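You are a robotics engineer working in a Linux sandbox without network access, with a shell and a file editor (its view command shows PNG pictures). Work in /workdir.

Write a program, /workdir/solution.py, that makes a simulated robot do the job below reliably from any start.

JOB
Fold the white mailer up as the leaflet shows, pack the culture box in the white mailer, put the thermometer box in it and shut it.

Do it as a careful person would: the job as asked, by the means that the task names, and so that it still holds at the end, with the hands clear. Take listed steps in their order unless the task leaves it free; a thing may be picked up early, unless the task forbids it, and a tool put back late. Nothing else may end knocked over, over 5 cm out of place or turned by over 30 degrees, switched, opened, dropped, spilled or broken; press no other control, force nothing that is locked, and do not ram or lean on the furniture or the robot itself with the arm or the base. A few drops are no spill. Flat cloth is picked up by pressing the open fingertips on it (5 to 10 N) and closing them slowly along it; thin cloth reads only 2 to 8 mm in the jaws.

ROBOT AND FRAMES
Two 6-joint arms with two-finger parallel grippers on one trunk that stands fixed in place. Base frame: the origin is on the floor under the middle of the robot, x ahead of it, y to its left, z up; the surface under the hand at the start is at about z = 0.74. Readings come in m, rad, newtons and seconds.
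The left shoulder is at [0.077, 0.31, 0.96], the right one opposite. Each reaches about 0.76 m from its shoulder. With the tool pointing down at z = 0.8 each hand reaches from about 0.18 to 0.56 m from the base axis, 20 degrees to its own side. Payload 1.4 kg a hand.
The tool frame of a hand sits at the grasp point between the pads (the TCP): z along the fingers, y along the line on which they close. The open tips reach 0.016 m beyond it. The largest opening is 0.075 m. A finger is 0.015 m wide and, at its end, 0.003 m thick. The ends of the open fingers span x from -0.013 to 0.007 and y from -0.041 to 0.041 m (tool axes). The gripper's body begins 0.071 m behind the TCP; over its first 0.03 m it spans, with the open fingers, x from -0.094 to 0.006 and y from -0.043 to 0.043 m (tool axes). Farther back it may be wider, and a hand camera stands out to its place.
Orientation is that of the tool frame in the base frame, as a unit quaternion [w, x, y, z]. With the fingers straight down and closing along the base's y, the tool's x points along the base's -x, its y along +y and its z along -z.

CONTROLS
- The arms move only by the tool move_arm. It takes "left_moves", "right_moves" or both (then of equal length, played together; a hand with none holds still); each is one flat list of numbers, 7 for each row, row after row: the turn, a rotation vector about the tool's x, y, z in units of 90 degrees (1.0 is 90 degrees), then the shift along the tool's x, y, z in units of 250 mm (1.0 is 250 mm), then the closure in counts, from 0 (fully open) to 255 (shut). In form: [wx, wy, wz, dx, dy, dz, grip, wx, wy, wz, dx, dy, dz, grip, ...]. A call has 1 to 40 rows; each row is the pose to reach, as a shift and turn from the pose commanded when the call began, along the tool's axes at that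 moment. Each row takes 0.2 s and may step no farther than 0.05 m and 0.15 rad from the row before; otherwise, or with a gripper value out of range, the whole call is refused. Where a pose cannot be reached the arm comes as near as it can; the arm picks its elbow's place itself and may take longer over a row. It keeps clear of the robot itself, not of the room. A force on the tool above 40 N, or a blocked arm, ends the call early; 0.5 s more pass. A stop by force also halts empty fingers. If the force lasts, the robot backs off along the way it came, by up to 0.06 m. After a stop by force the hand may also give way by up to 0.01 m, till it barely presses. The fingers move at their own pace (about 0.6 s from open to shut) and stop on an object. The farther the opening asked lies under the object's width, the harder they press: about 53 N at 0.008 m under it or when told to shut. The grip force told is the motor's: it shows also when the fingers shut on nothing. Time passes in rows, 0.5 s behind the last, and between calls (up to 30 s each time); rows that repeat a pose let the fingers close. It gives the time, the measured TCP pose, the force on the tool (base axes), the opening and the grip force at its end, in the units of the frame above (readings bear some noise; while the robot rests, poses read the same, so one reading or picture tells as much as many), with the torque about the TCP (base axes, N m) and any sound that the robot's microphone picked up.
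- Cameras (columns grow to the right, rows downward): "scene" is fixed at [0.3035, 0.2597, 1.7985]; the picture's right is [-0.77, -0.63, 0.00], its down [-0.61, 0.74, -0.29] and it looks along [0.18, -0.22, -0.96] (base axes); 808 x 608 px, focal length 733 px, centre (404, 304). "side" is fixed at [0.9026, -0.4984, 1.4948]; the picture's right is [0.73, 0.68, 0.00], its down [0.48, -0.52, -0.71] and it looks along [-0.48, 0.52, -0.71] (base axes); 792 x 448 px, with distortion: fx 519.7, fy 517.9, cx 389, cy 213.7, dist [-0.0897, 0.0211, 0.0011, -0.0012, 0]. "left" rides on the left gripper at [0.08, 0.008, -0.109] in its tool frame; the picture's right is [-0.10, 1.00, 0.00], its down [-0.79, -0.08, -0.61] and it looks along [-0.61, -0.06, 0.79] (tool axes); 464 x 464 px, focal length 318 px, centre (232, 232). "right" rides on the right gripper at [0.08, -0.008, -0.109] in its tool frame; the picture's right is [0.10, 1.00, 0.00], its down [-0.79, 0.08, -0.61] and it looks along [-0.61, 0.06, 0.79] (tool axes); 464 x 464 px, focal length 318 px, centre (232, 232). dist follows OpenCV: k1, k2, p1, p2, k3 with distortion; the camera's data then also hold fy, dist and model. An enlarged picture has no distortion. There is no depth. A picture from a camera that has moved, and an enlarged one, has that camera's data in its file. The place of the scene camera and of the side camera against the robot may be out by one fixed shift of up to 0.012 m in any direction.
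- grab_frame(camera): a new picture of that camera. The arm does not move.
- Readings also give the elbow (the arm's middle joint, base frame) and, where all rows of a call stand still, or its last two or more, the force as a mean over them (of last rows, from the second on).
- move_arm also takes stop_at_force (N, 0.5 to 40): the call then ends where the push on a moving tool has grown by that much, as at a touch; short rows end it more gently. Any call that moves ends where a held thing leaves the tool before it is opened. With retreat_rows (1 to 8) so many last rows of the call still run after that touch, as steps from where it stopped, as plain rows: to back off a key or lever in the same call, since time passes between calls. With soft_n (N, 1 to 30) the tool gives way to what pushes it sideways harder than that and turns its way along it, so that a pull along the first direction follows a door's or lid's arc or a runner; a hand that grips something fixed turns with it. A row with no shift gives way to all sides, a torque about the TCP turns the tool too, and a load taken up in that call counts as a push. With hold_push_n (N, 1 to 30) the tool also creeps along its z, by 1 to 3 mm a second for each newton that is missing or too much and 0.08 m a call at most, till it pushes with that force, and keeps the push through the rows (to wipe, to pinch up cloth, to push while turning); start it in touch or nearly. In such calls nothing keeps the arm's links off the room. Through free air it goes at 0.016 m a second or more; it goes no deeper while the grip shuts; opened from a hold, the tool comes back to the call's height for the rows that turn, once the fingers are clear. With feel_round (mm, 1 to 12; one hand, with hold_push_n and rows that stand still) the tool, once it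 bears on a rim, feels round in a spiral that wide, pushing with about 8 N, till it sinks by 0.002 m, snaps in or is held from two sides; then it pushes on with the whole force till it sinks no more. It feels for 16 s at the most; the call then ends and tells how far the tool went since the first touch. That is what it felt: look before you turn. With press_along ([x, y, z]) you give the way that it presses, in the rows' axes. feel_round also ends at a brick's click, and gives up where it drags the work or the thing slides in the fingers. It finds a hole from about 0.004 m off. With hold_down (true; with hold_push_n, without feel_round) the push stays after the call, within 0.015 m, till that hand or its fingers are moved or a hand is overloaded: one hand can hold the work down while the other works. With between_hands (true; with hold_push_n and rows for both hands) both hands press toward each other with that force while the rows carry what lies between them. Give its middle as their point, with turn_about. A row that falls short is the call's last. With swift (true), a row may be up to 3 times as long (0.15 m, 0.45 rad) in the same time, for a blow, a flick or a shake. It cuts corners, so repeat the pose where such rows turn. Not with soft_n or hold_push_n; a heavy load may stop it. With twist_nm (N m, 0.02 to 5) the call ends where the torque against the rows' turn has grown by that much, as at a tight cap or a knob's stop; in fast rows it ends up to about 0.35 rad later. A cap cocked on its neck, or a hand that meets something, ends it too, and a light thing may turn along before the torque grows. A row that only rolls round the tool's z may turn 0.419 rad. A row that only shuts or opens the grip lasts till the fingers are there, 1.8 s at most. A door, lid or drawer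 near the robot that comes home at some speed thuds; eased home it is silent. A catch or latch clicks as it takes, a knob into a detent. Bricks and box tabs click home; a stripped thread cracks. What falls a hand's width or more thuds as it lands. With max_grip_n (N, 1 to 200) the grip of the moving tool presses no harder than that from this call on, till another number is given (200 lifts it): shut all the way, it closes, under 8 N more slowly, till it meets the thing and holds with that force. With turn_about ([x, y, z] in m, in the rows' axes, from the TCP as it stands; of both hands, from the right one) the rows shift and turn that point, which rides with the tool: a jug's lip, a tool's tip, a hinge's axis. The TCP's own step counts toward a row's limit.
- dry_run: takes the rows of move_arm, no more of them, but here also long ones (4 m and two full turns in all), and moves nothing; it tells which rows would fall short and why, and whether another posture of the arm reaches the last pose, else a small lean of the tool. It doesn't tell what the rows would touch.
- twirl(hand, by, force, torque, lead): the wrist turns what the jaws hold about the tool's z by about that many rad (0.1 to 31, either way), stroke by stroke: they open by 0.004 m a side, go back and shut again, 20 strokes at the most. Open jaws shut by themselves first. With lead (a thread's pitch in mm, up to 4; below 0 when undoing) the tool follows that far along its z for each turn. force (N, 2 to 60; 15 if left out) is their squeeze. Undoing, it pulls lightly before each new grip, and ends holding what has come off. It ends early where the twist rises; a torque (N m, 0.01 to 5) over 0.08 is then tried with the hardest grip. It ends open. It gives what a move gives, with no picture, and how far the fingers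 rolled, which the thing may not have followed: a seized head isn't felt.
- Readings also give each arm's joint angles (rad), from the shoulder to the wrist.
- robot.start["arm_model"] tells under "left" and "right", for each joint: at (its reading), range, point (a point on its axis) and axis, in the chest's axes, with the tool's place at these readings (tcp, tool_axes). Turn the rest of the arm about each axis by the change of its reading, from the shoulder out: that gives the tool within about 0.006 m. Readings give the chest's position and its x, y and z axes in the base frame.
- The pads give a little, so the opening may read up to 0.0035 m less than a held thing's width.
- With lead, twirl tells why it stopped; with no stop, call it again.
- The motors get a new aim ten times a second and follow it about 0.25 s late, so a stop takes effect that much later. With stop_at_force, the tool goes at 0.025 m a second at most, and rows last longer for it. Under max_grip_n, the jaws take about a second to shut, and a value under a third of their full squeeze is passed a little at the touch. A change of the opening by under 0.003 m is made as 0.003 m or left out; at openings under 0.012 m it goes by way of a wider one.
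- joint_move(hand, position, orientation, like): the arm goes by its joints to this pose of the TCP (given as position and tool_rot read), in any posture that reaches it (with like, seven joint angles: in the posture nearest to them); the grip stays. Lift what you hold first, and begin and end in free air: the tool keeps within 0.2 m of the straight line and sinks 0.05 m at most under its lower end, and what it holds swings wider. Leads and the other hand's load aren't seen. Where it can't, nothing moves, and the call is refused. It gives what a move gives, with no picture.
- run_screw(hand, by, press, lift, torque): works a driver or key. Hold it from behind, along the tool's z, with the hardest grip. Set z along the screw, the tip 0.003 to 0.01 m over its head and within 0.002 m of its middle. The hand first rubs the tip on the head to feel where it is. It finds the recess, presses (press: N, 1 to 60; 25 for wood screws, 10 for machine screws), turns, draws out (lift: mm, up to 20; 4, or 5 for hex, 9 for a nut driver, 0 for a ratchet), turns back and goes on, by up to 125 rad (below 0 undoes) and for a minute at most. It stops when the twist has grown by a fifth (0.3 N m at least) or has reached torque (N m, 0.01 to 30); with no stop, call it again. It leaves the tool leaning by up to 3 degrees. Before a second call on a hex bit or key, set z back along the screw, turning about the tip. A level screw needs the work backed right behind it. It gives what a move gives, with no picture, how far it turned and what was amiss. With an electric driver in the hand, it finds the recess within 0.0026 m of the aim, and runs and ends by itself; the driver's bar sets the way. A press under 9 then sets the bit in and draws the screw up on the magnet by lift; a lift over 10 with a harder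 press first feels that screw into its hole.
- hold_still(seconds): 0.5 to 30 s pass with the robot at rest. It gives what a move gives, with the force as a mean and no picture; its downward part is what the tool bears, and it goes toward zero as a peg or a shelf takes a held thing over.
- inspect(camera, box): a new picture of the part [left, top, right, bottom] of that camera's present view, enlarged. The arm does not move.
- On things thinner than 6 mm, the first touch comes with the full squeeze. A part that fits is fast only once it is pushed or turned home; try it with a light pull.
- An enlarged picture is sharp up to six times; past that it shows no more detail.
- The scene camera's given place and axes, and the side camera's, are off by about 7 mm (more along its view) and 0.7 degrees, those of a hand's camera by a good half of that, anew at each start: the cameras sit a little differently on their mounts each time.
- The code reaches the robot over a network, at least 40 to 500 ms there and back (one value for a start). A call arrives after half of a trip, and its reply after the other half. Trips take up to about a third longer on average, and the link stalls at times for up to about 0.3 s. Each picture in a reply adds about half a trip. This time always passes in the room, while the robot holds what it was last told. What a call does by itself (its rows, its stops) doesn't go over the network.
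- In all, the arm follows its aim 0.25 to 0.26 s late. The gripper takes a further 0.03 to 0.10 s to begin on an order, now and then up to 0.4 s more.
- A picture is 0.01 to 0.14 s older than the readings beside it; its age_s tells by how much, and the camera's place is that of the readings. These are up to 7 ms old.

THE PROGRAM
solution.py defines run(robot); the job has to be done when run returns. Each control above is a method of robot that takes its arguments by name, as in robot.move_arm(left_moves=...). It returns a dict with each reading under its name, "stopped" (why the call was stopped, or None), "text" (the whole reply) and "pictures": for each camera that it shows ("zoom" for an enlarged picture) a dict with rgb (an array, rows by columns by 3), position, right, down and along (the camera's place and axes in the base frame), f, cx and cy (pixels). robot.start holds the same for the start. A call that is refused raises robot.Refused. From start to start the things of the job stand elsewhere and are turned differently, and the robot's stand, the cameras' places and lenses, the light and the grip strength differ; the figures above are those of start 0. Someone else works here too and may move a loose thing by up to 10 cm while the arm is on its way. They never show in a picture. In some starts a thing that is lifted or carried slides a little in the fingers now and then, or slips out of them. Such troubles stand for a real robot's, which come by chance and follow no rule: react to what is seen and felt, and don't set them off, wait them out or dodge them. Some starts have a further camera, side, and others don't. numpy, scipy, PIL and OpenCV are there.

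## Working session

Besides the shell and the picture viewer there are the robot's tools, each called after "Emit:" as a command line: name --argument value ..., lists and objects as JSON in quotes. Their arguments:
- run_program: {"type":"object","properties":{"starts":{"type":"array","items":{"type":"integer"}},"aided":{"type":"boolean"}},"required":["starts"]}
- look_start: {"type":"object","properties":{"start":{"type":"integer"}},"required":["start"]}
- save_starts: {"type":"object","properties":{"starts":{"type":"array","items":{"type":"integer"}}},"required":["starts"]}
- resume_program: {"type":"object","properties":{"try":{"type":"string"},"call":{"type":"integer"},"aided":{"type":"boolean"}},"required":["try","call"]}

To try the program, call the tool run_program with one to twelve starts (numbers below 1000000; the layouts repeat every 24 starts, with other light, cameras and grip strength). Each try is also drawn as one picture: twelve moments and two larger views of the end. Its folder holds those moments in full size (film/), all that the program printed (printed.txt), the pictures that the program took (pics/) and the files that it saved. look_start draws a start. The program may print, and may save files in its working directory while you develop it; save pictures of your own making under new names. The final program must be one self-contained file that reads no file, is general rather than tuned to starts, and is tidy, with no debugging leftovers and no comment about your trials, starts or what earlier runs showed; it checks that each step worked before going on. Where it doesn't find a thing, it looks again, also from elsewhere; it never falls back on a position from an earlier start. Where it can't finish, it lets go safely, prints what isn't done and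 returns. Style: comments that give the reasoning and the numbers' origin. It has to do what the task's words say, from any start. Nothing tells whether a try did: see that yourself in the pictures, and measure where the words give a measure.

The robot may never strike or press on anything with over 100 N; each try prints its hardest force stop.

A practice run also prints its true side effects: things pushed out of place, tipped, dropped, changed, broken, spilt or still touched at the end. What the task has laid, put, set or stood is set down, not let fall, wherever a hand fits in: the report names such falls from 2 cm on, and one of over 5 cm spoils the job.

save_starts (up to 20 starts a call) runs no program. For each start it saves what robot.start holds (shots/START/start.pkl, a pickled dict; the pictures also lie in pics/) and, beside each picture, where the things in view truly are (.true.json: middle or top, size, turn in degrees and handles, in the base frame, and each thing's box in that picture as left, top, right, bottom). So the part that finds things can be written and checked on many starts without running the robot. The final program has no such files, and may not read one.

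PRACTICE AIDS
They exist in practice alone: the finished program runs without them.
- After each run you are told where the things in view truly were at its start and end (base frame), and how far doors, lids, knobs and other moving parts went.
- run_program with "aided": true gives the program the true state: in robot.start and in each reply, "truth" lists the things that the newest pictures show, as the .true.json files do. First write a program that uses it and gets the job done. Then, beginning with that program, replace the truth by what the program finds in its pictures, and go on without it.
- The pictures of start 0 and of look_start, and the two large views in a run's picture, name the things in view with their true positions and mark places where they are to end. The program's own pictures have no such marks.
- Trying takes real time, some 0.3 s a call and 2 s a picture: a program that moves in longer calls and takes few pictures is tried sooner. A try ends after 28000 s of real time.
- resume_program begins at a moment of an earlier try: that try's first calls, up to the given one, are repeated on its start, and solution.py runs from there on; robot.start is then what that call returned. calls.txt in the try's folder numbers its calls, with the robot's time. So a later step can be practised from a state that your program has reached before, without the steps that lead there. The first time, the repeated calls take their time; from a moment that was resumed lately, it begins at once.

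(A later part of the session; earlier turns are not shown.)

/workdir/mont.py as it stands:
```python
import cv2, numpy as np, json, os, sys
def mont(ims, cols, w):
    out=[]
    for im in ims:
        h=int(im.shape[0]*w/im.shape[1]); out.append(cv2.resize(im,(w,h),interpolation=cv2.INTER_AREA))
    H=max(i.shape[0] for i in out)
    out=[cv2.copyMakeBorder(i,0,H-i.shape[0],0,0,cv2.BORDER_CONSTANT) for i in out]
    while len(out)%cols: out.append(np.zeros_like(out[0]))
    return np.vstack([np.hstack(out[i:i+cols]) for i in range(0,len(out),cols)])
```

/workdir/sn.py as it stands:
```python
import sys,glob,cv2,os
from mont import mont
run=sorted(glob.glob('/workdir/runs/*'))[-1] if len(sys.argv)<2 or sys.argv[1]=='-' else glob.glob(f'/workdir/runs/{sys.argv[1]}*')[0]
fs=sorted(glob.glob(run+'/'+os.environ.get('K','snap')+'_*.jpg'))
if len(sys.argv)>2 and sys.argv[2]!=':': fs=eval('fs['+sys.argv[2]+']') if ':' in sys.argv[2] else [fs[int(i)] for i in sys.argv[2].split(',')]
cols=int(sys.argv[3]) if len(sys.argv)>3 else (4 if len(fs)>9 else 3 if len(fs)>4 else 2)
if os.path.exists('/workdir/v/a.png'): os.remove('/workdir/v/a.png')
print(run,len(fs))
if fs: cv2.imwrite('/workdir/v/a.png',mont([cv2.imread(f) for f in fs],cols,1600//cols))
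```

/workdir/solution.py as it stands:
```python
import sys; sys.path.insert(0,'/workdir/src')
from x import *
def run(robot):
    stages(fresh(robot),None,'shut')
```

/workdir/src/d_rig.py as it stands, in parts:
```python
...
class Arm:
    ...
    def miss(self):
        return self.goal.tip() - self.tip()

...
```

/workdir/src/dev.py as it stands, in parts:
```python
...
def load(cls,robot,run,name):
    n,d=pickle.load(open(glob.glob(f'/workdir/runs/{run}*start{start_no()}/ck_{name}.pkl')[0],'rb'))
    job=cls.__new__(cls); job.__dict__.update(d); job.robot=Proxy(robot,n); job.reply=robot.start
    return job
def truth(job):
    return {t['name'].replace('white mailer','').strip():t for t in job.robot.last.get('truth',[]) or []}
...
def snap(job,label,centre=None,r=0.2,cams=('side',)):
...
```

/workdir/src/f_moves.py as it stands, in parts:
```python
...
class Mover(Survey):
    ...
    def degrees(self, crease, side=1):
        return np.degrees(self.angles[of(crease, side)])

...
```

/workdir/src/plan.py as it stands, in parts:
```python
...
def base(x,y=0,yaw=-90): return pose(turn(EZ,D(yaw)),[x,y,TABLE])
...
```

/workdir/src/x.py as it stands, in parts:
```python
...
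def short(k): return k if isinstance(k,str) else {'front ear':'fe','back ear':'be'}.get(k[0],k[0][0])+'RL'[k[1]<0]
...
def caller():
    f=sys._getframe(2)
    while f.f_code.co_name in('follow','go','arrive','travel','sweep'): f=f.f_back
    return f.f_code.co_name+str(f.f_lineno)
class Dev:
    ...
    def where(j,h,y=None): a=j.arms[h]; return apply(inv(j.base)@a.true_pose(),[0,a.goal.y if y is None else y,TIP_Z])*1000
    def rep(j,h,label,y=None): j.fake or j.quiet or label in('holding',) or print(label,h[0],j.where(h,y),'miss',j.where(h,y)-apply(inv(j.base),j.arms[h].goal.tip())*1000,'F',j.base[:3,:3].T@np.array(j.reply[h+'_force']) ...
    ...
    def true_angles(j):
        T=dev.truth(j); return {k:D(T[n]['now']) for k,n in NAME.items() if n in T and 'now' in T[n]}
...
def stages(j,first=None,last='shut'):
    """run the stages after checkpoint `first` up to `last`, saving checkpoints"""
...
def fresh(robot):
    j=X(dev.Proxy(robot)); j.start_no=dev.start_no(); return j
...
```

```bash
cd /workdir && cat > /tmp/e1.py <<'EOF'
import sys; sys.path.insert(0,'/tmp'); from sub import sub
sub('j_pack','well = share > 0.7','well = share > 0.8')
sub('x',"        if not j.fake: return super().follow(rest,**paths)\n","""        if not j.fake:
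            try: return super().follow(rest,**paths)
            finally: j.log(caller(),paths)
""")
sub('x',"    def follow(j,rest=1,**paths):","""    logged={}
    def log(j,who,hands):
        s=f'{j.robot.n} {who}'; v=lambda a:','.join(f'{x:.0f}' for x in a); R=j.base[:3,:3].T
        for h in hands:
            a=j.arms[h]; s+=f' {h[0]}[{v(j.where(h))}] m[{v(-1000*R@a.miss())}] p[{v(R@a.goal.push)}] F[{v(R@np.array(j.reply[h+"_force"]))}] w{a.opening*1000:.0f}/{j.reply[h+"_grip_force"]:.0f}'
        now={short(k):np.degrees(x) for k,x in j.true_angles().items()}; m=dev.truth(j).get('')
        if m: now.update(X=m['centre'][0]*1000,Y=m['centre'][1]*1000,yaw=m['yaw'],tilt=m['tilt'])
        ch={k:x for k,x in now.items() if abs(x-j.logged.get(k,0))>1.4}; j.logged={**j.logged,**ch}
        open('trace.txt','a').write(s+' | '+' '.join(f'{k}={x:.0f}' for k,x in ch.items())+'\\n')
    def follow(j,rest=1,**paths):""")
sub('x',"label in('holding',)","label in('holding','rolled','pinched','slid','gripped','set down')")
sub('x',"        if not j.quiet or share<.85: print('  box'","        if share<.93 or was is None or np.linalg.norm(d[:3,3])>.004: print('  box'")
sub('x',"""        j.snap(label,j.cams,r=.22)
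        for h in HANDS:
            if 0<np.linalg.norm(j.arms[h].goal.push)<15: j.rep(h,'    ')
""","")
sub('dev',"print('call',s.n,'STOPPED',r['stopped'])","print('call',s.n,'STOPPED',r['stopped'].replace('; the commanded pose is now the measured one','')[11:])")
EOF
python /tmp/e1.py; cat > mkdev.sh <<'EOF'
#!/bin/bash
# mkdev.sh                 -> whole chain ; mkdev.sh RUN CK [LAST] -> resume (CK = stage key or Lnn = after look nn)
if [ -z "$1" ] || [ "$1" = - ]; then body="stages(fresh(robot),None,'${2:-shut}')"
elif [[ "$2" == L* ]]; then body="j=load(robot,'$1','$2'); stages(j,'>'+j.stage_key,'${3:-shut}')"
else body="stages(load(robot,'$1','$2'),'$2','${3:-shut}')"; fi
printf "import sys; sys.path.insert(0,'/workdir/src')\nfrom x import *\ndef run(robot):\n    $body\n" > /workdir/solution.py
EOF
cat /tmp/k4.py | head -40; time python /tmp/k4.py 2>&1 | cut -c1-200 | tail -40
```

```text
import sys; sys.path.insert(0,'/workdir/src'); sys.path.insert(0,'/workdir')
from x import *
import time
W=pickle.load(open('/tmp/worlds.pkl','rb'))
for s in (map(int,sys.argv[1:]) if sys.argv[1:] else W):
    B,boxes,T,off=W[s]
    j=fake(); j.base=B; j.boxes=dict(boxes); g=T.grid; far={7:.72,8:.79,12:.84,20:.78,21:.665}.get(s,T.far)
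    T.inset=np.clip(np.minimum(g[...,0]-T.near,.58-np.abs(g[...,1])),0,9)
    ob=(T.room==0)&(g[...,0]>=far-.001)&(np.abs(g[...,1])<.35); T.room=T.distances((~ob).astype(np.uint8)); T.far=far
    j.table=T; j.goal=max([0.345] + [x for x in BEST_X - np.arange(0, 0.04, 0.005) if T.read(T.room, on_table(x - 1j * SPARSE_RIM)).min() > 0.017])
    for h in HANDS: j.arms[h].goal=parked(h)
    log=[]; t0=time.time()
    def move_box(name,end):
        h=j.hand_for(name); e,grip,t=j.best_grip(name,h,j.boxes[name],end,FREE_GRIPS)
        log.append(f'{name[:4]}->{end[0,3]:.2f},{end[1,3]:.2f},{np.degrees(heading_of(end)):.0f} e{e:.2f} lean{np.degrees(np.arctan2(-grip[0,2],-grip[2,2])):.0f}')
        if e>.02: X.move_box(j,name,end); j.overview(h); j.park(h)
        j.boxes[name]=end
    j.move_box=move_box
    _f=j.follow
    sw=j.swept()
    for n in SIZES:
        j.put_aside(n,sw); log.append('ok' if j.suits(n,j.boxes[n],sw,0) else 'UNSUITED')
    n=0
    while not j.laid_out() and n<12:
        j.push_blank(); p,h=j.expected[:2]; j.base=pose(turn(EZ,np.angle(h)),on_table(p)); n+=1
    print(s,round(j.goal,3),*log,n,'pushes',round(time.time()-t0,1))
Traceback (most recent call last):
  File "/tmp/k4.py", line 4, in <module>
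    W=pickle.load(open('/tmp/worlds.pkl','rb'))
                  ~~~~^^^^^^^^^^^^^^^^^^^^^^^^
FileNotFoundError: [Errno 2] No such file or directory: '/tmp/worlds.pkl'
real	0m1.192s
user	0m1.292s
sys	0m0.095s
```

```bash
cd /workdir && ls tools; grep -l worlds.pkl tools/* /tmp/*.py; ls /tmp/*.pkl 2>/dev/null; ./mkdev.sh
```

```text
k1.py
k2.py
k4.py
k5.py
k6.py
l1.py
ld.py
sub.py
tools/k4.py
/tmp/b3.py
/tmp/k4.py
/tmp/k8.py
/tmp/q1.py
/tmp/crit.pkl
```

Emit:
run_program --starts '[113,104,122]' --aided true

```text
start 113: the program ran to its end; ended at 1415 s after 742 calls; force stops 0; side effects: none; picture: runs/089_start113/film.png
truly, at the start (base frame, m): white mailer middle [0.552, -0.121, 0.741], turned 118.0 degrees; culture box middle [0.5, 0.248, 0.749], turned 128.0 degrees; white mailer inside top [0.549, -0.123, 0.743], turned 118.0 degrees; thermometer box middle [0.487, -0.435, 0.749], turned -77.0 degrees; white mailer right inner wall middle [0.458, 0.06, 0.741], turned to 0.0 degrees (shut 90.0, open 0.0); white mailer right wall top middle [0.474, 0.03, 0.741], turned to 0.0 degrees (shut 90.0, open 0.0); white mailer right back ear middle [0.412, -0.05, 0.741], turned to 0.0 degrees (shut 90.0, open 0.0); white mailer right outer wall middle [0.49, -0.001, 0.741], turned to 0.0 degrees (shut 90.0, open 0.0); white mailer right lid wing middle [0.334, -0.104, 0.741], turned to 0.0 degrees (shut 90.0, open 0.0); white mailer tuck flap middle [0.311, -0.247, 0.741], turned to -0.0 degrees (shut 90.0, open 0.0); white mailer lid middle [0.389, -0.206, 0.741], turned to -0.0 degrees (shut 90.0, open 0.0); white mailer back wall middle [0.47, -0.164, 0.741], turned to -0.0 degrees (shut 90.0, open 0.0); white mailer right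 front ear middle [0.575, 0.035, 0.741], turned to -0.0 degrees (shut 90.0, open 0.0); white mailer left lid wing middle [0.441, -0.309, 0.741], turned to 0.0 degrees (shut 90.0, open 0.0); white mailer left back ear middle [0.53, -0.276, 0.741], turned to 0.0 degrees (shut 90.0, open 0.0); white mailer front wall middle [0.634, -0.078, 0.741], turned to 0.0 degrees (shut 90.0, open 0.0)
truly, at the end (base frame, m): white mailer middle [0.391, 0.001, 0.741], turned -90.0 degrees; culture box middle [0.413, 0.024, 0.752], turned 96.0 degrees; white mailer inside top [0.395, 0.001, 0.743], turned -90.0 degrees; thermometer box middle [0.367, -0.017, 0.752], turned 93.0 degrees
truly, parts that move: white mailer right inner wall turns from 90 (shut) to 0 (open) degrees: 0 at the start, 0 to 110.2 on the way, 97.1 at the end; white mailer right wall top turns from 90 (shut) to 0 (open) degrees: 0 at the start, 0 to 98.2 on the way, 82.2 at the end; white mailer right back ear turns from 90 (shut) to 0 (open) degrees: 0 at the start, -41.7 to 169.6 on the way, 89.6 at the end; white mailer right outer wall turns from 90 (shut) to 0 (open) degrees: 0 at the start, -1.1 to 90.5 on the way, 89.6 at the end; white mailer right lid wing turns from 90 (shut) to 0 (open) degrees: 0 at the start, -12.3 to 172 on the way, 91.7 at the end; white mailer tuck flap turns from 90 (shut) to 0 (open) degrees: -0 at the start, -0 to 118.8 on the way, 88.4 at the end; white mailer lid turns from 90 (shut) to 0 (open) degrees: -0 at the start, -3.3 to 91.3 on the way, 91.2 at the end; white mailer back wall turns from 90 (shut) to 0 (open) degrees: -0 at the start, -0.2 to 152.5 on the way, 90.9 at the end
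.442,103 M[-250.7  202.4]
  box 3 cultu left 304 1.00 at 0.500,0.243,128 M[ 351.1 -126.1]
  box 4 cultu left 296 1.00 at 0.519,0.340,180 M[ 428.4 -186.7]
  push r k95 195/7 -> 0.629,0.048,128.8 err 2,-4,4.4
  push l k12 195/7 -> 0.560,0.012,159.0 err 14,-6,-1.0
  push r k95 82/7 -> 0.537,0.092,162.9 err -1,1,0.9
  push l k3 195/5 -> 0.492,-0.014,-168.9 err 22,5,0.4
  push r k100 130/5 -> 0.442,0.098,-159.1 err -5,5,-0.5
  push r k36 130/4 -> 0.479,0.083,-137.7 err -4,14,-0.4
  push l k62 160/3 -> 0.429,-0.016,-111.5 err 3,8,3.7
  push l k78 130/2 -> 0.382,-0.030,-88.4 err 4,-6,2.0
  push r k25 32/1 -> 0.381,-0.005,-89.5 err 0,-7,1.0
look 5 c191 | 0.99 moved -0,0,0.0 
checkpoint laid call 191 t 387.5
look 6 c203 | 0.99 moved -0,0,0.2 front=19
look 7 c233 | 0.99 moved 0,0,0.2 front=88 feR=-41 feL=-40
look 8 c246 | 0.99 moved 0,0,0.1 wR=20
look 9 c268 | 0.98 moved -0,0,0.1 back=32
look 10 c295 | 0.93 moved 1,-0,-0.0 front=85 back=89 beR=-20 wR=17 beL=-22
checkpoint walls call 295 t 598.5
look 11 c349 | 0.96 moved -2,1,1.0 front=89 back=80 feR=93
look 12 c380 | 0.96 moved 0,-0,0.3 back=76 beR=92
look 13 c433 | 0.94 moved 0,-0,0.1 back=74 feL=91 beL=90
checkpoint ears call 433 t 837.0
look 14 c445 | 0.94 moved 2,0,0.1 iR=12
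call 486 TEXT ['heard: click, click']
pressed r [97.7 -9.9 65.9] miss [ 0.2 -1.9 -1.1] F [ 0.   0.6 17.7] w 0.0 39.3
look 15 c494 | 0.87 moved 0,0,0.1 back=89 wR=-3
look 16 c506 | 0.87 moved -3,0,-0.1 iL=12
call 544 TEXT ['heard: click, click']
pressed l [-100.   -10.2   65.4] miss [-2.5 -2.2 -1.6] F [-0.1  0.  13.7] w 0.0 40.1
look 17 c552 | 0.83 moved -1,0,0.0 
checkpoint sides call 552 t 1066.1
  box 18 cultu left 304 1.00 at 0.518,0.338,180 M[-335.   144.8]
look 21 c566 | 0.75 moved 0,-1,0.1 
look 22 c576 | 0.83 moved 0,1,-0.2 
  box 23 cultu left 204 0.98 at 0.413,0.032,92 M[-34.   25.5]
checkpoint cult call 581 t 1120.9
  box 24 therm right 320 1.00 at 0.480,-0.441,102 M[441.9  72.7]
look 27 c595 | 0.76 moved -0,0,0.1 
look 28 c603 | 0.81 moved 3,-5,-2.1 
  box 29 therm right 300 1.00 at 0.369,-0.010,92 M[  3.9 -15.3]
checkpoint therm call 608 t 1177.1
look 30 c639 | 0.79 moved 2,14,-0.2 back=90 tuck=67
look 31 c650 | 0.77 moved 2,3,-0.6 
look 32 c680 | 0.78 moved -0,-0,0.4 front=71 wR=91
look 33 c712 | 0.81 moved 1,-1,0.2 front=90 wL=92
checkpoint flaps call 712 t 1354.7
pressed r [  2.2 -44.1  62.9] miss [ 7.2 -2.5 -1.3] F [ 1.2 -2.  17.2] w 74.7 0.1
look 34 c741 | 0.87 moved 0,0,-0.0 lid=90 tuck=90
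checkpoint shut call 742 t 1414.7

start 104: the program ran to its end; ended at 1461 s after 732 calls; force stops 0; side effects: none; picture: runs/089_start104/film.png
truly, at the start (base frame, m): white mailer middle [0.484, 0.027, 0.741], turned 146.0 degrees; culture box middle [0.398, 0.344, 0.749], turned -60.0 degrees; white mailer inside top [0.482, 0.024, 0.743], turned 146.0 degrees; thermometer box middle [0.531, -0.305, 0.749], turned -96.0 degrees; white mailer right inner wall middle [0.316, 0.143, 0.741], turned to 0.0 degrees (shut 90.0, open 0.0); white mailer right wall top middle [0.344, 0.124, 0.741], turned to 0.0 degrees (shut 90.0, open 0.0); white mailer right front ear middle [0.431, 0.175, 0.741], turned to -0.0 degrees (shut 90.0, open 0.0); white mailer right outer wall middle [0.373, 0.104, 0.741], turned to 0.0 degrees (shut 90.0, open 0.0); white mailer right back ear middle [0.327, 0.024, 0.741], turned to 0.0 degrees (shut 90.0, open 0.0); white mailer front wall middle [0.537, 0.104, 0.741], turned to 0.0 degrees (shut 90.0, open 0.0); white mailer back wall middle [0.432, -0.049, 0.741], turned to -0.0 degrees (shut 90.0, open 0.0); white mailer right lid wing middle [0.284, -0.06, 0.741], turned to 0.0 degrees (shut 90.0, open 0.0); white mailer lid middle [0.38, -0.125, 0.741], turned to -0.0 degrees (shut 90.0, open 0.0); white mailer tuck flap middle [0.33, -0.197, 0.741], turned to -0.0 degrees (shut 90.0, open 0.0); white mailer left front ear middle [0.641, 0.031, 0.741], turned to -0.0 degrees (shut 90.0, open 0.0); white mailer left outer wall middle [0.596, -0.049, 0.741], turned to 0.0 degrees (shut 90.0, open 0.0)
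truly, at the end (base frame, m): white mailer middle [0.393, -0.012, 0.741], turned -93.0 degrees; culture box middle [0.419, 0.025, 0.752], turned -92.0 degrees; white mailer inside top [0.397, -0.012, 0.743], turned -93.0 degrees; thermometer box middle [0.375, -0.02, 0.752], turned -90.0 degrees
truly, parts that move: white mailer right inner wall turns from 90 (shut) to 0 (open) degrees: 0 at the start, -0.1 to 106.8 on the way, 98.7 at the end; white mailer right wall top turns from 90 (shut) to 0 (open) degrees: 0 at the start, -0.4 to 89.6 on the way, 80.6 at the end; white mailer right front ear turns from 90 (shut) to 0 (open) degrees: -0 at the start, -78.9 to 167.6 on the way, 89.5 at the end; white mailer right outer wall turns from 90 (shut) to 0 (open) degrees: 0 at the start, -0.6 to 90.4 on the way, 89.6 at the end; white mailer right back ear turns from 90 (shut) to 0 (open) degrees: 0 at the start, -41.7 to 164.1 on the way, 89.6 at the end; white mailer front wall turns from 90 (shut) to 0 (open) degrees: 0 at the start, 0 to 161.5 on the way, 89.2 at the end; white mailer back wall turns from 90 (shut) to 0 (open) degrees: -0 at the start, -0.2 to 152.4 on the way, 91.1 at the end; white mailer right lid wing turns from 90 (shut) to 0 (open) degrees: 0 at the start, -12.5 to 172 on the way, 92.5 at the end
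28,-0.307,84 M[-227.9  247. ]
  box 6 therm right 368 1.00 at 0.519,-0.379,27 M[-262.2  311.6]
  push l k0 195/6 -> 0.385,-0.090,171.6 err 20,-3,4.6
  push r k83 130/5 -> 0.345,-0.040,-164.6 err 5,-5,2.1
  push r k47 195/4 -> 0.373,-0.006,-144.2 err -5,-9,-10.3
  push r k38 160/3 -> 0.403,0.006,-127.4 err -30,-11,-8.5
  push l k60 160/3 -> 0.363,-0.080,-102.6 err 13,-7,-0.5
  push r k34 130/2 -> 0.368,0.025,-89.6 err -16,-13,7.5
  push l k68 62/2 -> 0.391,0.037,-99.1 err 2,-2,0.1
  push l k61 62/1 -> 0.392,-0.006,-89.1 err 5,-3,0.5
look 7 c186 | 0.99 moved -0,0,0.0 
checkpoint laid call 186 t 407.3
look 8 c199 | 0.99 moved -0,1,0.1 front=19
look 9 c227 | 0.98 moved 1,1,0.2 front=90 feR=-41 feL=-41
look 10 c240 | 0.98 moved -1,-1,0.3 wR=15
look 11 c263 | 0.97 moved -0,0,0.1 back=33 wR=19
look 12 c290 | 0.93 moved 0,0,-0.1 front=87 back=89 beR=-20 wR=16 beL=-22
checkpoint walls call 290 t 627.7
look 13 c344 | 0.96 moved 1,1,-0.1 front=90 back=76 feR=77 beR=90 wR=19
look 14 c399 | 0.92 moved -1,0,-0.3 back=79 feL=91
look 15 c430 | 0.92 moved -0,0,-0.2 back=73 beL=91
checkpoint ears call 430 t 881.0
look 16 c442 | 0.93 moved 3,0,0.2 iR=13 feR=87
call 484 TEXT ['heard: click, click']
pressed r [ 99.  -11.9  65.3] miss [ 1.5 -3.9 -1.7] F [ 1.3 -0.  13.5] w 0.0 46.3
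look 17 c492 | 0.86 moved -1,1,0.0 back=88 wR=-4
look 18 c506 | 0.86 moved -2,0,-0.1 iL=13
call 534 TEXT ['heard: click, click']
look 19 c544 | 0.82 moved 2,-2,-0.1 lid=2
checkpoint sides call 544 t 1102.1
  box 20 cultu left 296 1.00 at 0.395,0.419,0 M[-426.3   13.6]
look 23 c559 | 0.68 moved -1,0,-0.1 
look 24 c569 | 0.82 moved 0,1,-0.1 
  box 25 cultu left 127 0.68 at 0.432,0.012,1 M[-18.   43.1]
  box 26 cultu left 0 0.00
  box 27 cultu left 0 0.00
  box 28 cultu left 0 0.00
  box 29 cultu left 134 0.71 at 0.434,0.011,1 M[-17.5  44.7]
  box 30 cultu scene 296 1.00 at 0.414,0.029,91 M[-35.9  25.2]
checkpoint cult call 584 t 1182.4
  box 31 therm right 336 1.00 at 0.519,-0.380,28 M[374.3 125.8]
look 34 c598 | 0.75 moved -1,-0,0.1 
look 35 c608 | 0.79 moved 5,-2,-2.9 back=90
  box 36 therm right 294 0.98 at 0.366,-0.013,90 M[  2.7 -21.1]
checkpoint therm call 613 t 1237.2
look 37 c641 | 0.78 moved 2,5,-0.3 tuck=71
look 38 c672 | 0.77 moved -2,-1,0.4 lid=-3 wR=93
look 39 c702 | 0.78 moved 1,1,-0.5 wL=93
checkpoint flaps call 702 t 1398.2
pressed r [  1.1 -42.2  62.6] miss [ 6.1 -0.5 -1.6] F [ 1.7 -1.4 14.3] w 74.8 0.1
look 40 c731 | 0.86 moved 2,2,-0.1 lid=90 tuck=92
checkpoint shut call 732 t 1460.9

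start 122: the program ran to its end; ended at 1104 s after 615 calls; force stops 0; side effects: none; picture: runs/089_start122/film.png
truly, at the start (base frame, m): white mailer middle [0.422, -0.026, 0.741], turned -84.0 degrees; culture box middle [0.644, 0.247, 0.749], turned 75.0 degrees; white mailer inside top [0.426, -0.025, 0.743], turned -84.0 degrees; thermometer box middle [0.605, -0.367, 0.749], turned 160.0 degrees; white mailer left inner wall middle [0.399, 0.177, 0.741], turned to 0.0 degrees (shut 90.0, open 0.0); white mailer right inner wall middle [0.445, -0.228, 0.741], turned to 0.0 degrees (shut 90.0, open 0.0); white mailer left wall top middle [0.402, 0.143, 0.741], turned to 0.0 degrees (shut 90.0, open 0.0); white mailer right wall top middle [0.441, -0.194, 0.741], turned to 0.0 degrees (shut 90.0, open 0.0); white mailer right front ear middle [0.345, -0.162, 0.741], turned to -0.0 degrees (shut 90.0, open 0.0); white mailer left outer wall middle [0.406, 0.109, 0.741], turned to 0.0 degrees (shut 90.0, open 0.0)
truly, at the end (base frame, m): white mailer middle [0.4, -0.002, 0.741], turned -94.0 degrees; culture box middle [0.425, 0.001, 0.752], turned -91.0 degrees; white mailer inside top [0.404, -0.002, 0.743], turned -94.0 degrees; thermometer box middle [0.373, -0.015, 0.752], turned -93.0 degrees
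truly, parts that move: white mailer left inner wall turns from 90 (shut) to 0 (open) degrees: 0 at the start, 0 to 109.6 on the way, 99 at the end; white mailer right inner wall turns from 90 (shut) to 0 (open) degrees: 0 at the start, 0 to 110.8 on the way, 98.7 at the end; white mailer left wall top turns from 90 (shut) to 0 (open) degrees: 0 at the start, -0.5 to 98.1 on the way, 80.2 at the end; white mailer right wall top turns from 90 (shut) to 0 (open) degrees: 0 at the start, -0.6 to 98 on the way, 80.6 at the end; white mailer right front ear turns from 90 (shut) to 0 (open) degrees: -0 at the start, -77.5 to 167.8 on the way, 89.5 at the end; white mailer left outer wall turns from 90 (shut) to 0 (open) degrees: 0 at the start, 0 to 90.5 on the way, 89.6 at the end; white mailer left front ear turns from 90 (shut) to 0 (open) degrees: -0 at the start, -77.5 to 165.7 on the way, 89.5 at the end; white mailer front wall turns from 90 (shut) to 0 (open) degrees: 0 at the start, 0 to 161.1 on the way, 89.3 at the end
left 9 views 0.64
right 10 views 0.5
checkpoint survey call 49 t 100.4
  box 1 cultu left 184 1.00 at 0.631,0.244,75 M[-244.5  252.8]
  box 2 therm right 368 1.00 at 0.588,-0.367,160 M[357.9 143.6]
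!! reach 0.02 ('left', 3) of 4 call 62
  box 3 cultu left 200 1.00 at 0.531,0.263,86 M[-274.7  155.1]
  box 4 cultu left 304 1.00 at 0.532,0.261,85 M[-272.6  156.4]
  box 5 cultu left 296 1.00 at 0.515,0.341,-180 M[-353.4  147.8]
  push r k35 22/2 -> 0.401,-0.009,-83.6 err 2,-4,0.8
  push r k28 45/1 -> 0.384,-0.002,-92.0 err -0,-1,-1.0
look 6 c103 | 1.00 moved -0,0,-0.0 
checkpoint laid call 103 t 209.4
look 7 c115 | 0.99 moved -0,2,0.2 front=11
look 8 c146 | 0.98 moved 1,1,0.3 front=86 feR=-38 feL=-38
look 9 c159 | 0.98 moved 1,1,-0.2 wR=18
look 10 c181 | 0.97 moved 0,0,0.1 back=32
look 11 c209 | 0.93 moved 0,-1,-0.2 back=89 beR=-19 beL=-21
checkpoint walls call 209 t 414.0
look 12 c262 | 0.97 moved -1,1,0.3 back=76 feR=73 beR=86
look 13 c315 | 0.96 moved -0,-0,-0.0 back=73 feL=91 beL=91
checkpoint ears call 315 t 591.8
look 14 c328 | 0.96 moved 2,-0,0.1 iR=15 feR=84
call 365 TEXT ['heard: click, click']
look 15 c375 | 0.87 moved -2,1,0.5 front=90 back=91 wR=-2
look 16 c387 | 0.87 moved -3,-0,-0.1 iL=13
call 418 TEXT ['heard: click, click']
look 17 c428 | 0.83 moved 2,-0,-0.8 
checkpoint sides call 428 t 787.4
  box 18 cultu left 296 1.00 at 0.516,0.340,-180 M[-345.3  117. ]
look 21 c444 | 0.72 moved -0,-1,-0.0 
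look 22 c452 | 0.83 moved -0,1,-0.1 
  box 23 cultu left 204 1.00 at 0.414,0.033,88 M[-35.1  25.5]
checkpoint cult call 457 t 838.5
  box 24 therm right 324 1.00 at 0.588,-0.368,160 M[359.7 213.5]
  box 25 therm held 196 1.00 slid [-0.3 -0.5 -5. ] tilt -1
  box 26 therm held 192 1.00 slid [-0.2 -0.6 -5.2] tilt -1
look 27 c475 | 0.79 moved -0,-0,0.1 
look 28 c485 | 0.80 moved 1,-4,-1.1 
  box 29 therm right 296 1.00 at 0.367,-0.006,88 M[  4.5 -16.3]
checkpoint therm call 490 t 894.8
call 509 STOPPED row 2 (right hand): the held thing left the tool
look 30 c522 | 0.81 moved 3,3,-2.1 tuck=73
look 31 c552 | 0.81 moved -3,1,1.3 lid=-3 wR=91
look 32 c582 | 0.80 moved 0,-2,-0.3 wL=91
checkpoint flaps call 582 t 1044.4
call 597 STOPPED row 2 (right hand): the held thing left the tool
pressed r [  3.1 -43.4  62.1] miss [ 8.1 -1.8 -2.1] F [ 1.4 -0.8 16.2] w 74.7 0.2
look 33 c614 | 0.83 moved 1,1,-0.1 lid=91 tuck=90
checkpoint shut call 615 t 1104.3
```

```bash
cd /workdir; cp -r src bak/src_089; awk '$1>=323 && $1<=346' runs/089_start113/trace.txt | cut -c1-190; echo; awk '$1>=374 && $1<=395' runs/089_start104/trace.txt | cut -c1-190
```

```text
323 fold_ear127 r[170,92,63] m[-0,-4,-4] p[0,0,0] F[-0,-4,0] w0/40 | 
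324 fold_ear128 r[142,94,22] m[2,-2,-1] p[0,0,0] F[-0,-0,2] w0/40 | feR=142 beR=-37
325 fold_ear129 r[144,88,21] m[1,-3,-3] p[0,-0,0] F[0,3,-2] w0/40 | back=81 beR=-31
326 fold_ear129 r[146,75,24] m[-0,-4,-0] p[0,-0,0] F[-0,2,-0] w0/40 | beR=-21
327 fold_ear129 r[147,68,23] m[-0,1,-1] p[0,0,0] F[0,3,-2] w0/40 | 
328 fold_ear129 r[146,55,24] m[-0,-1,0] p[0,-0,0] F[1,3,-0] w0/40 | 
329 fold_ear129 r[143,43,25] m[-0,-3,0] p[0,-0,0] F[1,2,-2] w0/40 | 
330 fold_ear129 r[138,36,25] m[0,-1,0] p[-0,0,0] F[2,3,-2] w0/40 | 
331 fold_ear129 r[131,28,24] m[-0,-1,-0] p[-0,0,-0] F[2,3,-1] w0/40 | 
332 fold_ear129 r[122,24,25] m[-0,1,0] p[-0,0,0] F[1,1,-2] w0/40 | 
333 fold_ear129 r[112,19,26] m[-1,1,1] p[-0,0,0] F[0,2,-2] w0/41 | 
334 fold_ear129 r[102,17,25] m[-0,0,0] p[0,-0,0] F[-0,1,-2] w0/39 | 
335 fold_ear129 r[91,15,24] m[-0,-2,-1] p[0,-0,0] F[0,1,-3] w0/40 | 
336 fold_ear129 r[82,20,24] m[0,-1,-1] p[0,0,0] F[1,-1,-2] w0/40 | 
337 fold_ear129 r[73,24,23] m[2,-3,-1] p[0,-0,0] F[0,0,1] w0/40 | 
338 fold_ear129 r[63,39,28] m[-0,4,4] p[-0,1,-1] F[1,-1,2] w0/40 | 
339 fold_ear129 r[59,47,24] m[2,1,-1] p[-0,1,-1] F[2,-1,2] w0/40 | 
340 fold_ear129 r[58,48,25] m[1,2,1] p[-0,1,-1] F[0,-0,2] w0/40 | 
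341 fold_ear131 r[129,36,25] m[0,10,1] p[0,0,0] F[-1,-2,1] w0/40 | feR=140
342 leave175 r[173,25,49] m[2,4,-1] p[0,0,0] F[-1,-1,-2] w0/40 | 
343 leave176 r[239,-41,174] m[-1,4,4] p[0,0,0] F[1,3,0] w75/0 | yaw=-88
344 leave_front36 l[-51,-60,23] m[-3,3,1] p[0,0,0] F[1,3,-1] w24/0 | front=89 feR=94
345 leave175 l[-87,-60,88] m[2,3,3] p[0,0,0] F[1,-0,-2] w24/0 | 
346 leave176 l[-241,-45,170] m[-1,-0,0] p[0,0,0] F[1,-2,-1] w75/0 | 

374 fold_ear128 l[-144,101,14] m[-5,-1,-1] p[0,0,0] F[-2,-0,1] w0/46 | back=79 beL=-44
375 fold_ear129 l[-145,91,14] m[-3,-5,-3] p[-0,-0,0] F[0,3,-2] w0/46 | beL=-39
376 fold_ear129 l[-147,82,18] m[-0,-2,-1] p[0,1,-0] F[-0,2,-3] w0/46 | beL=-29
377 fold_ear129 l[-147,73,21] m[1,1,-1] p[0,1,0] F[-1,3,-2] w0/45 | beL=-23
378 fold_ear129 l[-146,60,26] m[-0,-1,2] p[0,0,0] F[0,3,-2] w0/46 | 
379 fold_ear129 l[-145,52,28] m[-2,1,1] p[0,0,0] F[-2,3,-2] w0/46 | 
380 fold_ear129 l[-137,42,30] m[1,-0,0] p[1,1,-0] F[-1,3,-1] w0/46 | 
381 fold_ear129 l[-132,35,30] m[-1,1,-1] p[1,1,-0] F[-0,3,-1] w0/45 | 
382 fold_ear129 l[-122,30,33] m[0,2,-0] p[1,1,-0] F[-1,3,-2] w0/46 | 
383 fold_ear129 l[-113,27,35] m[-1,2,1] p[0,0,0] F[-0,1,-2] w0/47 | 
384 fold_ear129 l[-103,26,36] m[-0,4,2] p[0,0,-0] F[-1,2,-1] w0/46 | 
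385 fold_ear129 l[-90,23,33] m[2,0,-0] p[0,0,-0] F[-0,-1,-2] w0/46 | 
386 fold_ear129 l[-78,29,36] m[4,3,3] p[0,-0,1] F[-1,-0,-2] w0/46 | 
387 fold_ear129 l[-64,38,38] m[8,6,6] p[0,-0,1] F[-2,-1,1] w0/46 | 
388 fold_ear129 l[-58,47,36] m[5,7,7] p[0,0,1] F[-2,-1,2] w0/46 | 
389 fold_ear129 l[-55,58,32] m[2,6,5] p[0,0,0] F[-1,-2,1] w0/46 | 
390 fold_ear129 l[-55,60,34] m[3,8,7] p[-0,0,0] F[-2,-2,2] w0/46 | 
391 fold_ear131 l[-131,39,31] m[-2,6,-1] p[0,0,0] F[1,-3,1] w0/46 | 
392 leave175 l[-174,32,56] m[-2,5,-1] p[0,0,0] F[1,-1,-1] w0/46 | 
393 leave176 l[-236,-41,173] m[4,4,3] p[0,0,0] F[-1,2,-1] w75/0 | 
394 leave_front36 r[51,-63,20] m[3,1,-2] p[0,0,0] F[-1,2,-1] w24/0 | 
395 leave175 r[87,-60,87] m[-2,3,2] p[0,0,0] F[-2,-0,-0] w24/0 | 
```

View /workdir/runs/089_start113/film.png

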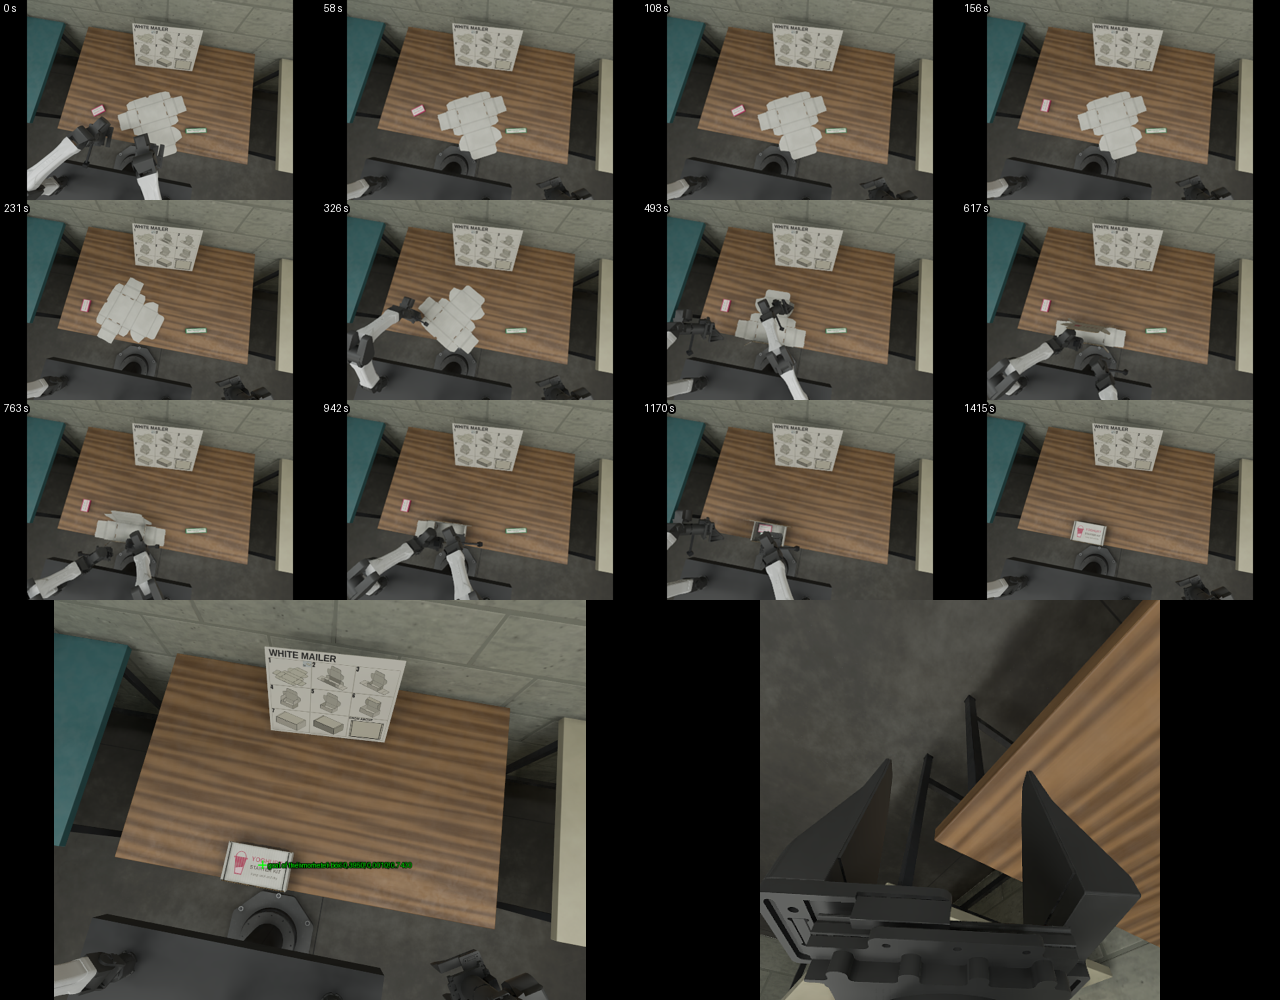

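```bash
cd /workdir && awk '$1>=459 && $1<=484' runs/089_start104/trace.txt | cut -c1-190; echo; awk '$1>=609 && $1<=636' runs/089_start113/trace.txt | cut -c1-230; K=box python sn.py 089_start104 9:15 3
```

```text
459 fold_side205 r[190,-19,59] m[-0,-1,-2] p[-2,-0,-1] F[3,3,-2] w0/42 | oR=19
460 fold_side205 r[178,-20,73] m[1,-2,-1] p[-1,-0,-0] F[2,2,-1] w0/42 | oR=30
461 fold_side205 r[162,-20,82] m[0,-2,-1] p[-2,0,-1] F[2,2,-0] w0/42 | oR=42
462 fold_side205 r[141,-19,88] m[-1,-1,-0] p[-2,0,-1] F[1,2,-0] w0/42 | oR=58 tR=7 iR=24
463 fold_side205 r[121,-19,86] m[-0,-1,-2] p[-2,0,-1] F[1,2,-1] w0/42 | oR=74 tR=5 iR=20
464 fold_side205 r[103,-21,81] m[-0,-3,-2] p[-1,0,-1] F[1,0,1] w0/42 | oR=89 iR=18 feR=90
465 fold_side205 r[91,-21,82] m[-4,-3,1] p[-4,0,-3] F[6,-3,5] w19/0 | oR=90 tR=15 iR=32
466 fold_side205 r[86,-20,81] m[-5,-2,2] p[-3,0,-4] F[4,-1,6] w34/0 | tR=27 iR=34
467 fold_side205 r[81,-19,80] m[-7,-1,4] p[-2,0,-5] F[0,-0,6] w48/1 | tR=35
468 fold_side205 r[84,-19,70] m[-2,-1,-1] p[-1,0,-7] F[0,1,3] w48/1 | oR=85 tR=64
469 fold_side205 r[88,-20,64] m[3,-2,-3] p[0,-0,-7] F[1,0,4] w48/1 | oR=81 tR=79
470 fold_side205 r[88,-20,64] m[3,-2,1] p[1,-0,-8] F[4,-3,12] w48/1 | 
471 fold_side205 r[78,-14,59] m[-0,4,4] p[1,1,-3] F[-0,-1,6] w51/1 | oR=83 tR=77 iR=42
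472 fold_side205 r[58,-12,47] m[-6,6,7] p[-0,1,-3] F[0,-2,4] w56/1 | tR=67 iR=58
473 fold_side205 r[59,-12,45] m[-5,6,4] p[0,1,-3] F[-0,-1,3] w56/1 | tR=64 iR=64
474 fold_side209 r[75,-11,18] m[-1,5,4] p[0,0,0] F[1,-1,2] w29/1 | oR=89 tR=90 iR=70
475 latch_side223 r[99,-11,17] m[-1,5,5] p[0,0,3] F[-2,2,-1] w8/60 | tR=73 iR=107 Y=-6
476 latch_side229 r[98,-11,18] m[-2,5,6] p[0,0,0] F[-3,2,2] w9/16 | 
477 latch_side230 r[100,-14,14] m[-0,2,2] p[0,0,-17] F[-1,1,17] w9/16 | tR=76 iR=104
478 latch_side232 r[98,-11,16] m[-2,5,4] p[0,0,0] F[-1,-0,2] w9/16 | 
479 latch_side236 r[98,-11,16] m[-2,5,4] p[0,0,0] F[-1,0,-1] w30/0 | 
480 latch_side237 r[98,-12,92] m[-2,4,2] p[0,0,0] F[-0,0,-1] w30/0 | 
481 press_top248 r[102,-12,93] m[2,-0,2] p[0,0,0] F[2,-2,-0] w0/46 | 
482 press_top249 r[99,-11,74] m[1,-2,1] p[0,0,0] F[0,0,1] w0/46 | 
483 press_top249 r[99,-9,74] m[1,-1,1] p[0,0,0] F[1,-1,1] w0/46 | 
484 press_top252 r[99,-12,65] m[2,-4,-2] p[0,0,-10] F[1,-0,14] w0/46 | tR=81 iR=99

609 fold_tuck11 l[-166,55,126] m[-3,-1,-1] p[0,0,0] F[1,-2,0] w44/0 | 
610 fold_tuck12 l[-78,57,102] m[-1,1,1] p[0,0,0] F[-1,-0,2] w44/0 | 
611 fold_tuck13 l[-78,63,102] m[-1,1,1] p[0,0,0] F[1,-2,1] w2/52 | 
612 fold_tuck23 r[128,90,235] m[0,-0,-0] p[0,0,0] F[-0,-4,-2] w0/40 | 
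613 fold_tuck24 r[-13,87,223] m[-1,-3,-1] p[0,0,0] F[1,-4,-2] w0/40 | 
614 fold_tuck25 r[-13,87,229] m[-1,2,2] p[0,-0,0] F[-1,4,1] w0/40 l[-79,62,102] m[-2,2,1] p[-0,0,0] F[0,-3,1] w2/52 | 
615 fold_tuck25 r[-13,70,229] m[-1,-3,-2] p[0,-1,-0] F[-1,4,1] w0/41 l[-79,62,102] m[-2,2,1] p[-0,1,0] F[0,-3,2] w2/52 | 
616 fold_tuck25 r[-13,57,230] m[-1,-7,-1] p[0,-4,-1] F[-0,6,1] w0/40 l[-79,65,102] m[-2,4,1] p[-0,3,0] F[-1,-4,0] w2/51 | lid=2 tuck=10 wL=2 yaw=-90
617 fold_tuck25 r[-14,51,229] m[-2,-3,-0] p[0,-4,-2] F[1,5,2] w6/0 l[-80,66,102] m[-3,6,1] p[-0,3,0] F[0,-6,-1] w2/51 | tuck=14 X=391
618 fold_tuck25 r[-14,44,227] m[-2,-0,1] p[0,-3,-3] F[1,0,2] w20/0 l[-79,66,102] m[-2,6,1] p[-0,3,0] F[0,-5,-1] w2/52 | lid=3 tuck=18
619 fold_tuck25 r[-13,43,222] m[-1,7,2] p[1,-3,-3] F[-1,-0,4] w39/0 l[-79,66,102] m[-2,6,1] p[-1,2,0] F[1,-5,0] w2/51 | 
620 fold_tuck25 r[-14,43,222] m[-2,7,2] p[1,-4,-3] F[0,1,3] w39/0 l[-79,66,102] m[-2,6,1] p[-1,3,0] F[0,-4,1] w2/52 | 
621 fold_tuck25 r[-13,42,222] m[-1,6,2] p[2,-4,-3] F[-1,2,2] w39/0 l[-79,66,102] m[-2,6,1] p[-1,3,0] F[1,-5,1] w2/52 | 
622 fold_tuck25 r[-12,40,220] m[0,12,8] p[2,-4,-4] F[0,5,6] w50/0 l[-79,66,102] m[-2,6,1] p[-2,3,0] F[-1,-6,-1] w2/52 | tuck=21 yaw=-92
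623 fold_tuck25 r[-12,40,219] m[0,11,8] p[2,-5,-5] F[-2,6,6] w50/0 l[-79,66,102] m[-2,6,1] p[-2,4,0] F[0,-6,-1] w2/52 | 
624 fold_tuck25 r[-12,38,217] m[-0,9,6] p[2,-6,-6] F[-0,6,7] w50/0 l[-79,66,102] m[-2,6,1] p[-1,5,0] F[-1,-7,-0] w2/52 | tuck=24
625 fold_tuck25 r[-12,19,186] m[0,-5,-14] p[1,-4,-7] F[-0,3,6] w53/0 l[-79,66,102] m[-2,6,1] p[-1,3,0] F[0,-5,-1] w2/52 | tuck=91
626 fold_tuck25 r[-10,18,179] m[2,-4,-10] p[2,-3,-6] F[-1,2,6] w58/0 l[-78,65,102] m[-1,5,1] p[-2,2,0] F[1,-5,1] w2/52 | tuck=101
627 fold_tuck25 r[1,9,160] m[13,-15,-19] p[3,-1,-5] F[-1,-0,4] w52/3 l[-80,65,102] m[-3,5,1] p[-2,1,0] F[2,-1,0] w2/52 | lid=1 tuck=118 yaw=-90
628 fold_tuck25 r[1,14,154] m[13,-14,-16] p[2,0,-3] F[-1,-3,3] w52/6 l[-80,63,102] m[-3,3,1] p[-1,-0,0] F[1,-0,0] w2/52 | lid=-1 yaw=-88
629 fold_tuck25 r[-1,17,155] m[11,-14,-11] p[1,2,-1] F[1,-6,2] w52/17 l[-80,62,102] m[-3,2,1] p[-1,-1,0] F[1,2,1] w2/52 | 
630 fold_tuck25 r[-1,17,155] m[11,-14,-11] p[-0,3,-1] F[2,-6,1] w51/16 l[-79,62,102] m[-2,2,1] p[0,-2,0] F[-0,2,2] w2/52 | 
631 fold_tuck27 r[2,16,183] m[14,-21,-35] p[0,0,0] F[-0,-7,-8] w58/52 l[-77,61,107] m[-0,1,6] p[0,0,0] F[2,2,6] w2/52 | lid=-3 tuck=94 wL=0 Y=-7
632 leave175 r[7,19,193] m[5,-18,-39] p[0,0,0] F[-5,-4,-12] w58/52 | wL=-5 Y=-16
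633 leave176 r[240,-44,170] m[0,1,-0] p[0,0,0] F[1,3,1] w75/0 | lid=2 tuck=66 wL=-2 X=404 Y=-1 tilt=6
634 fold_tuck31 l[-78,57,101] m[-1,2,0] p[0,0,0] F[-1,4,-2] w44/0 | Y=-3 tilt=0
635 leave175 l[-164,60,128] m[-1,5,1] p[0,0,0] F[1,-3,0] w44/0 | 
636 leave176 l[-239,-45,173] m[1,0,3] p[0,0,0] F[-1,3,-0] w75/0 | 
/workdir/runs/089_start104 6
```

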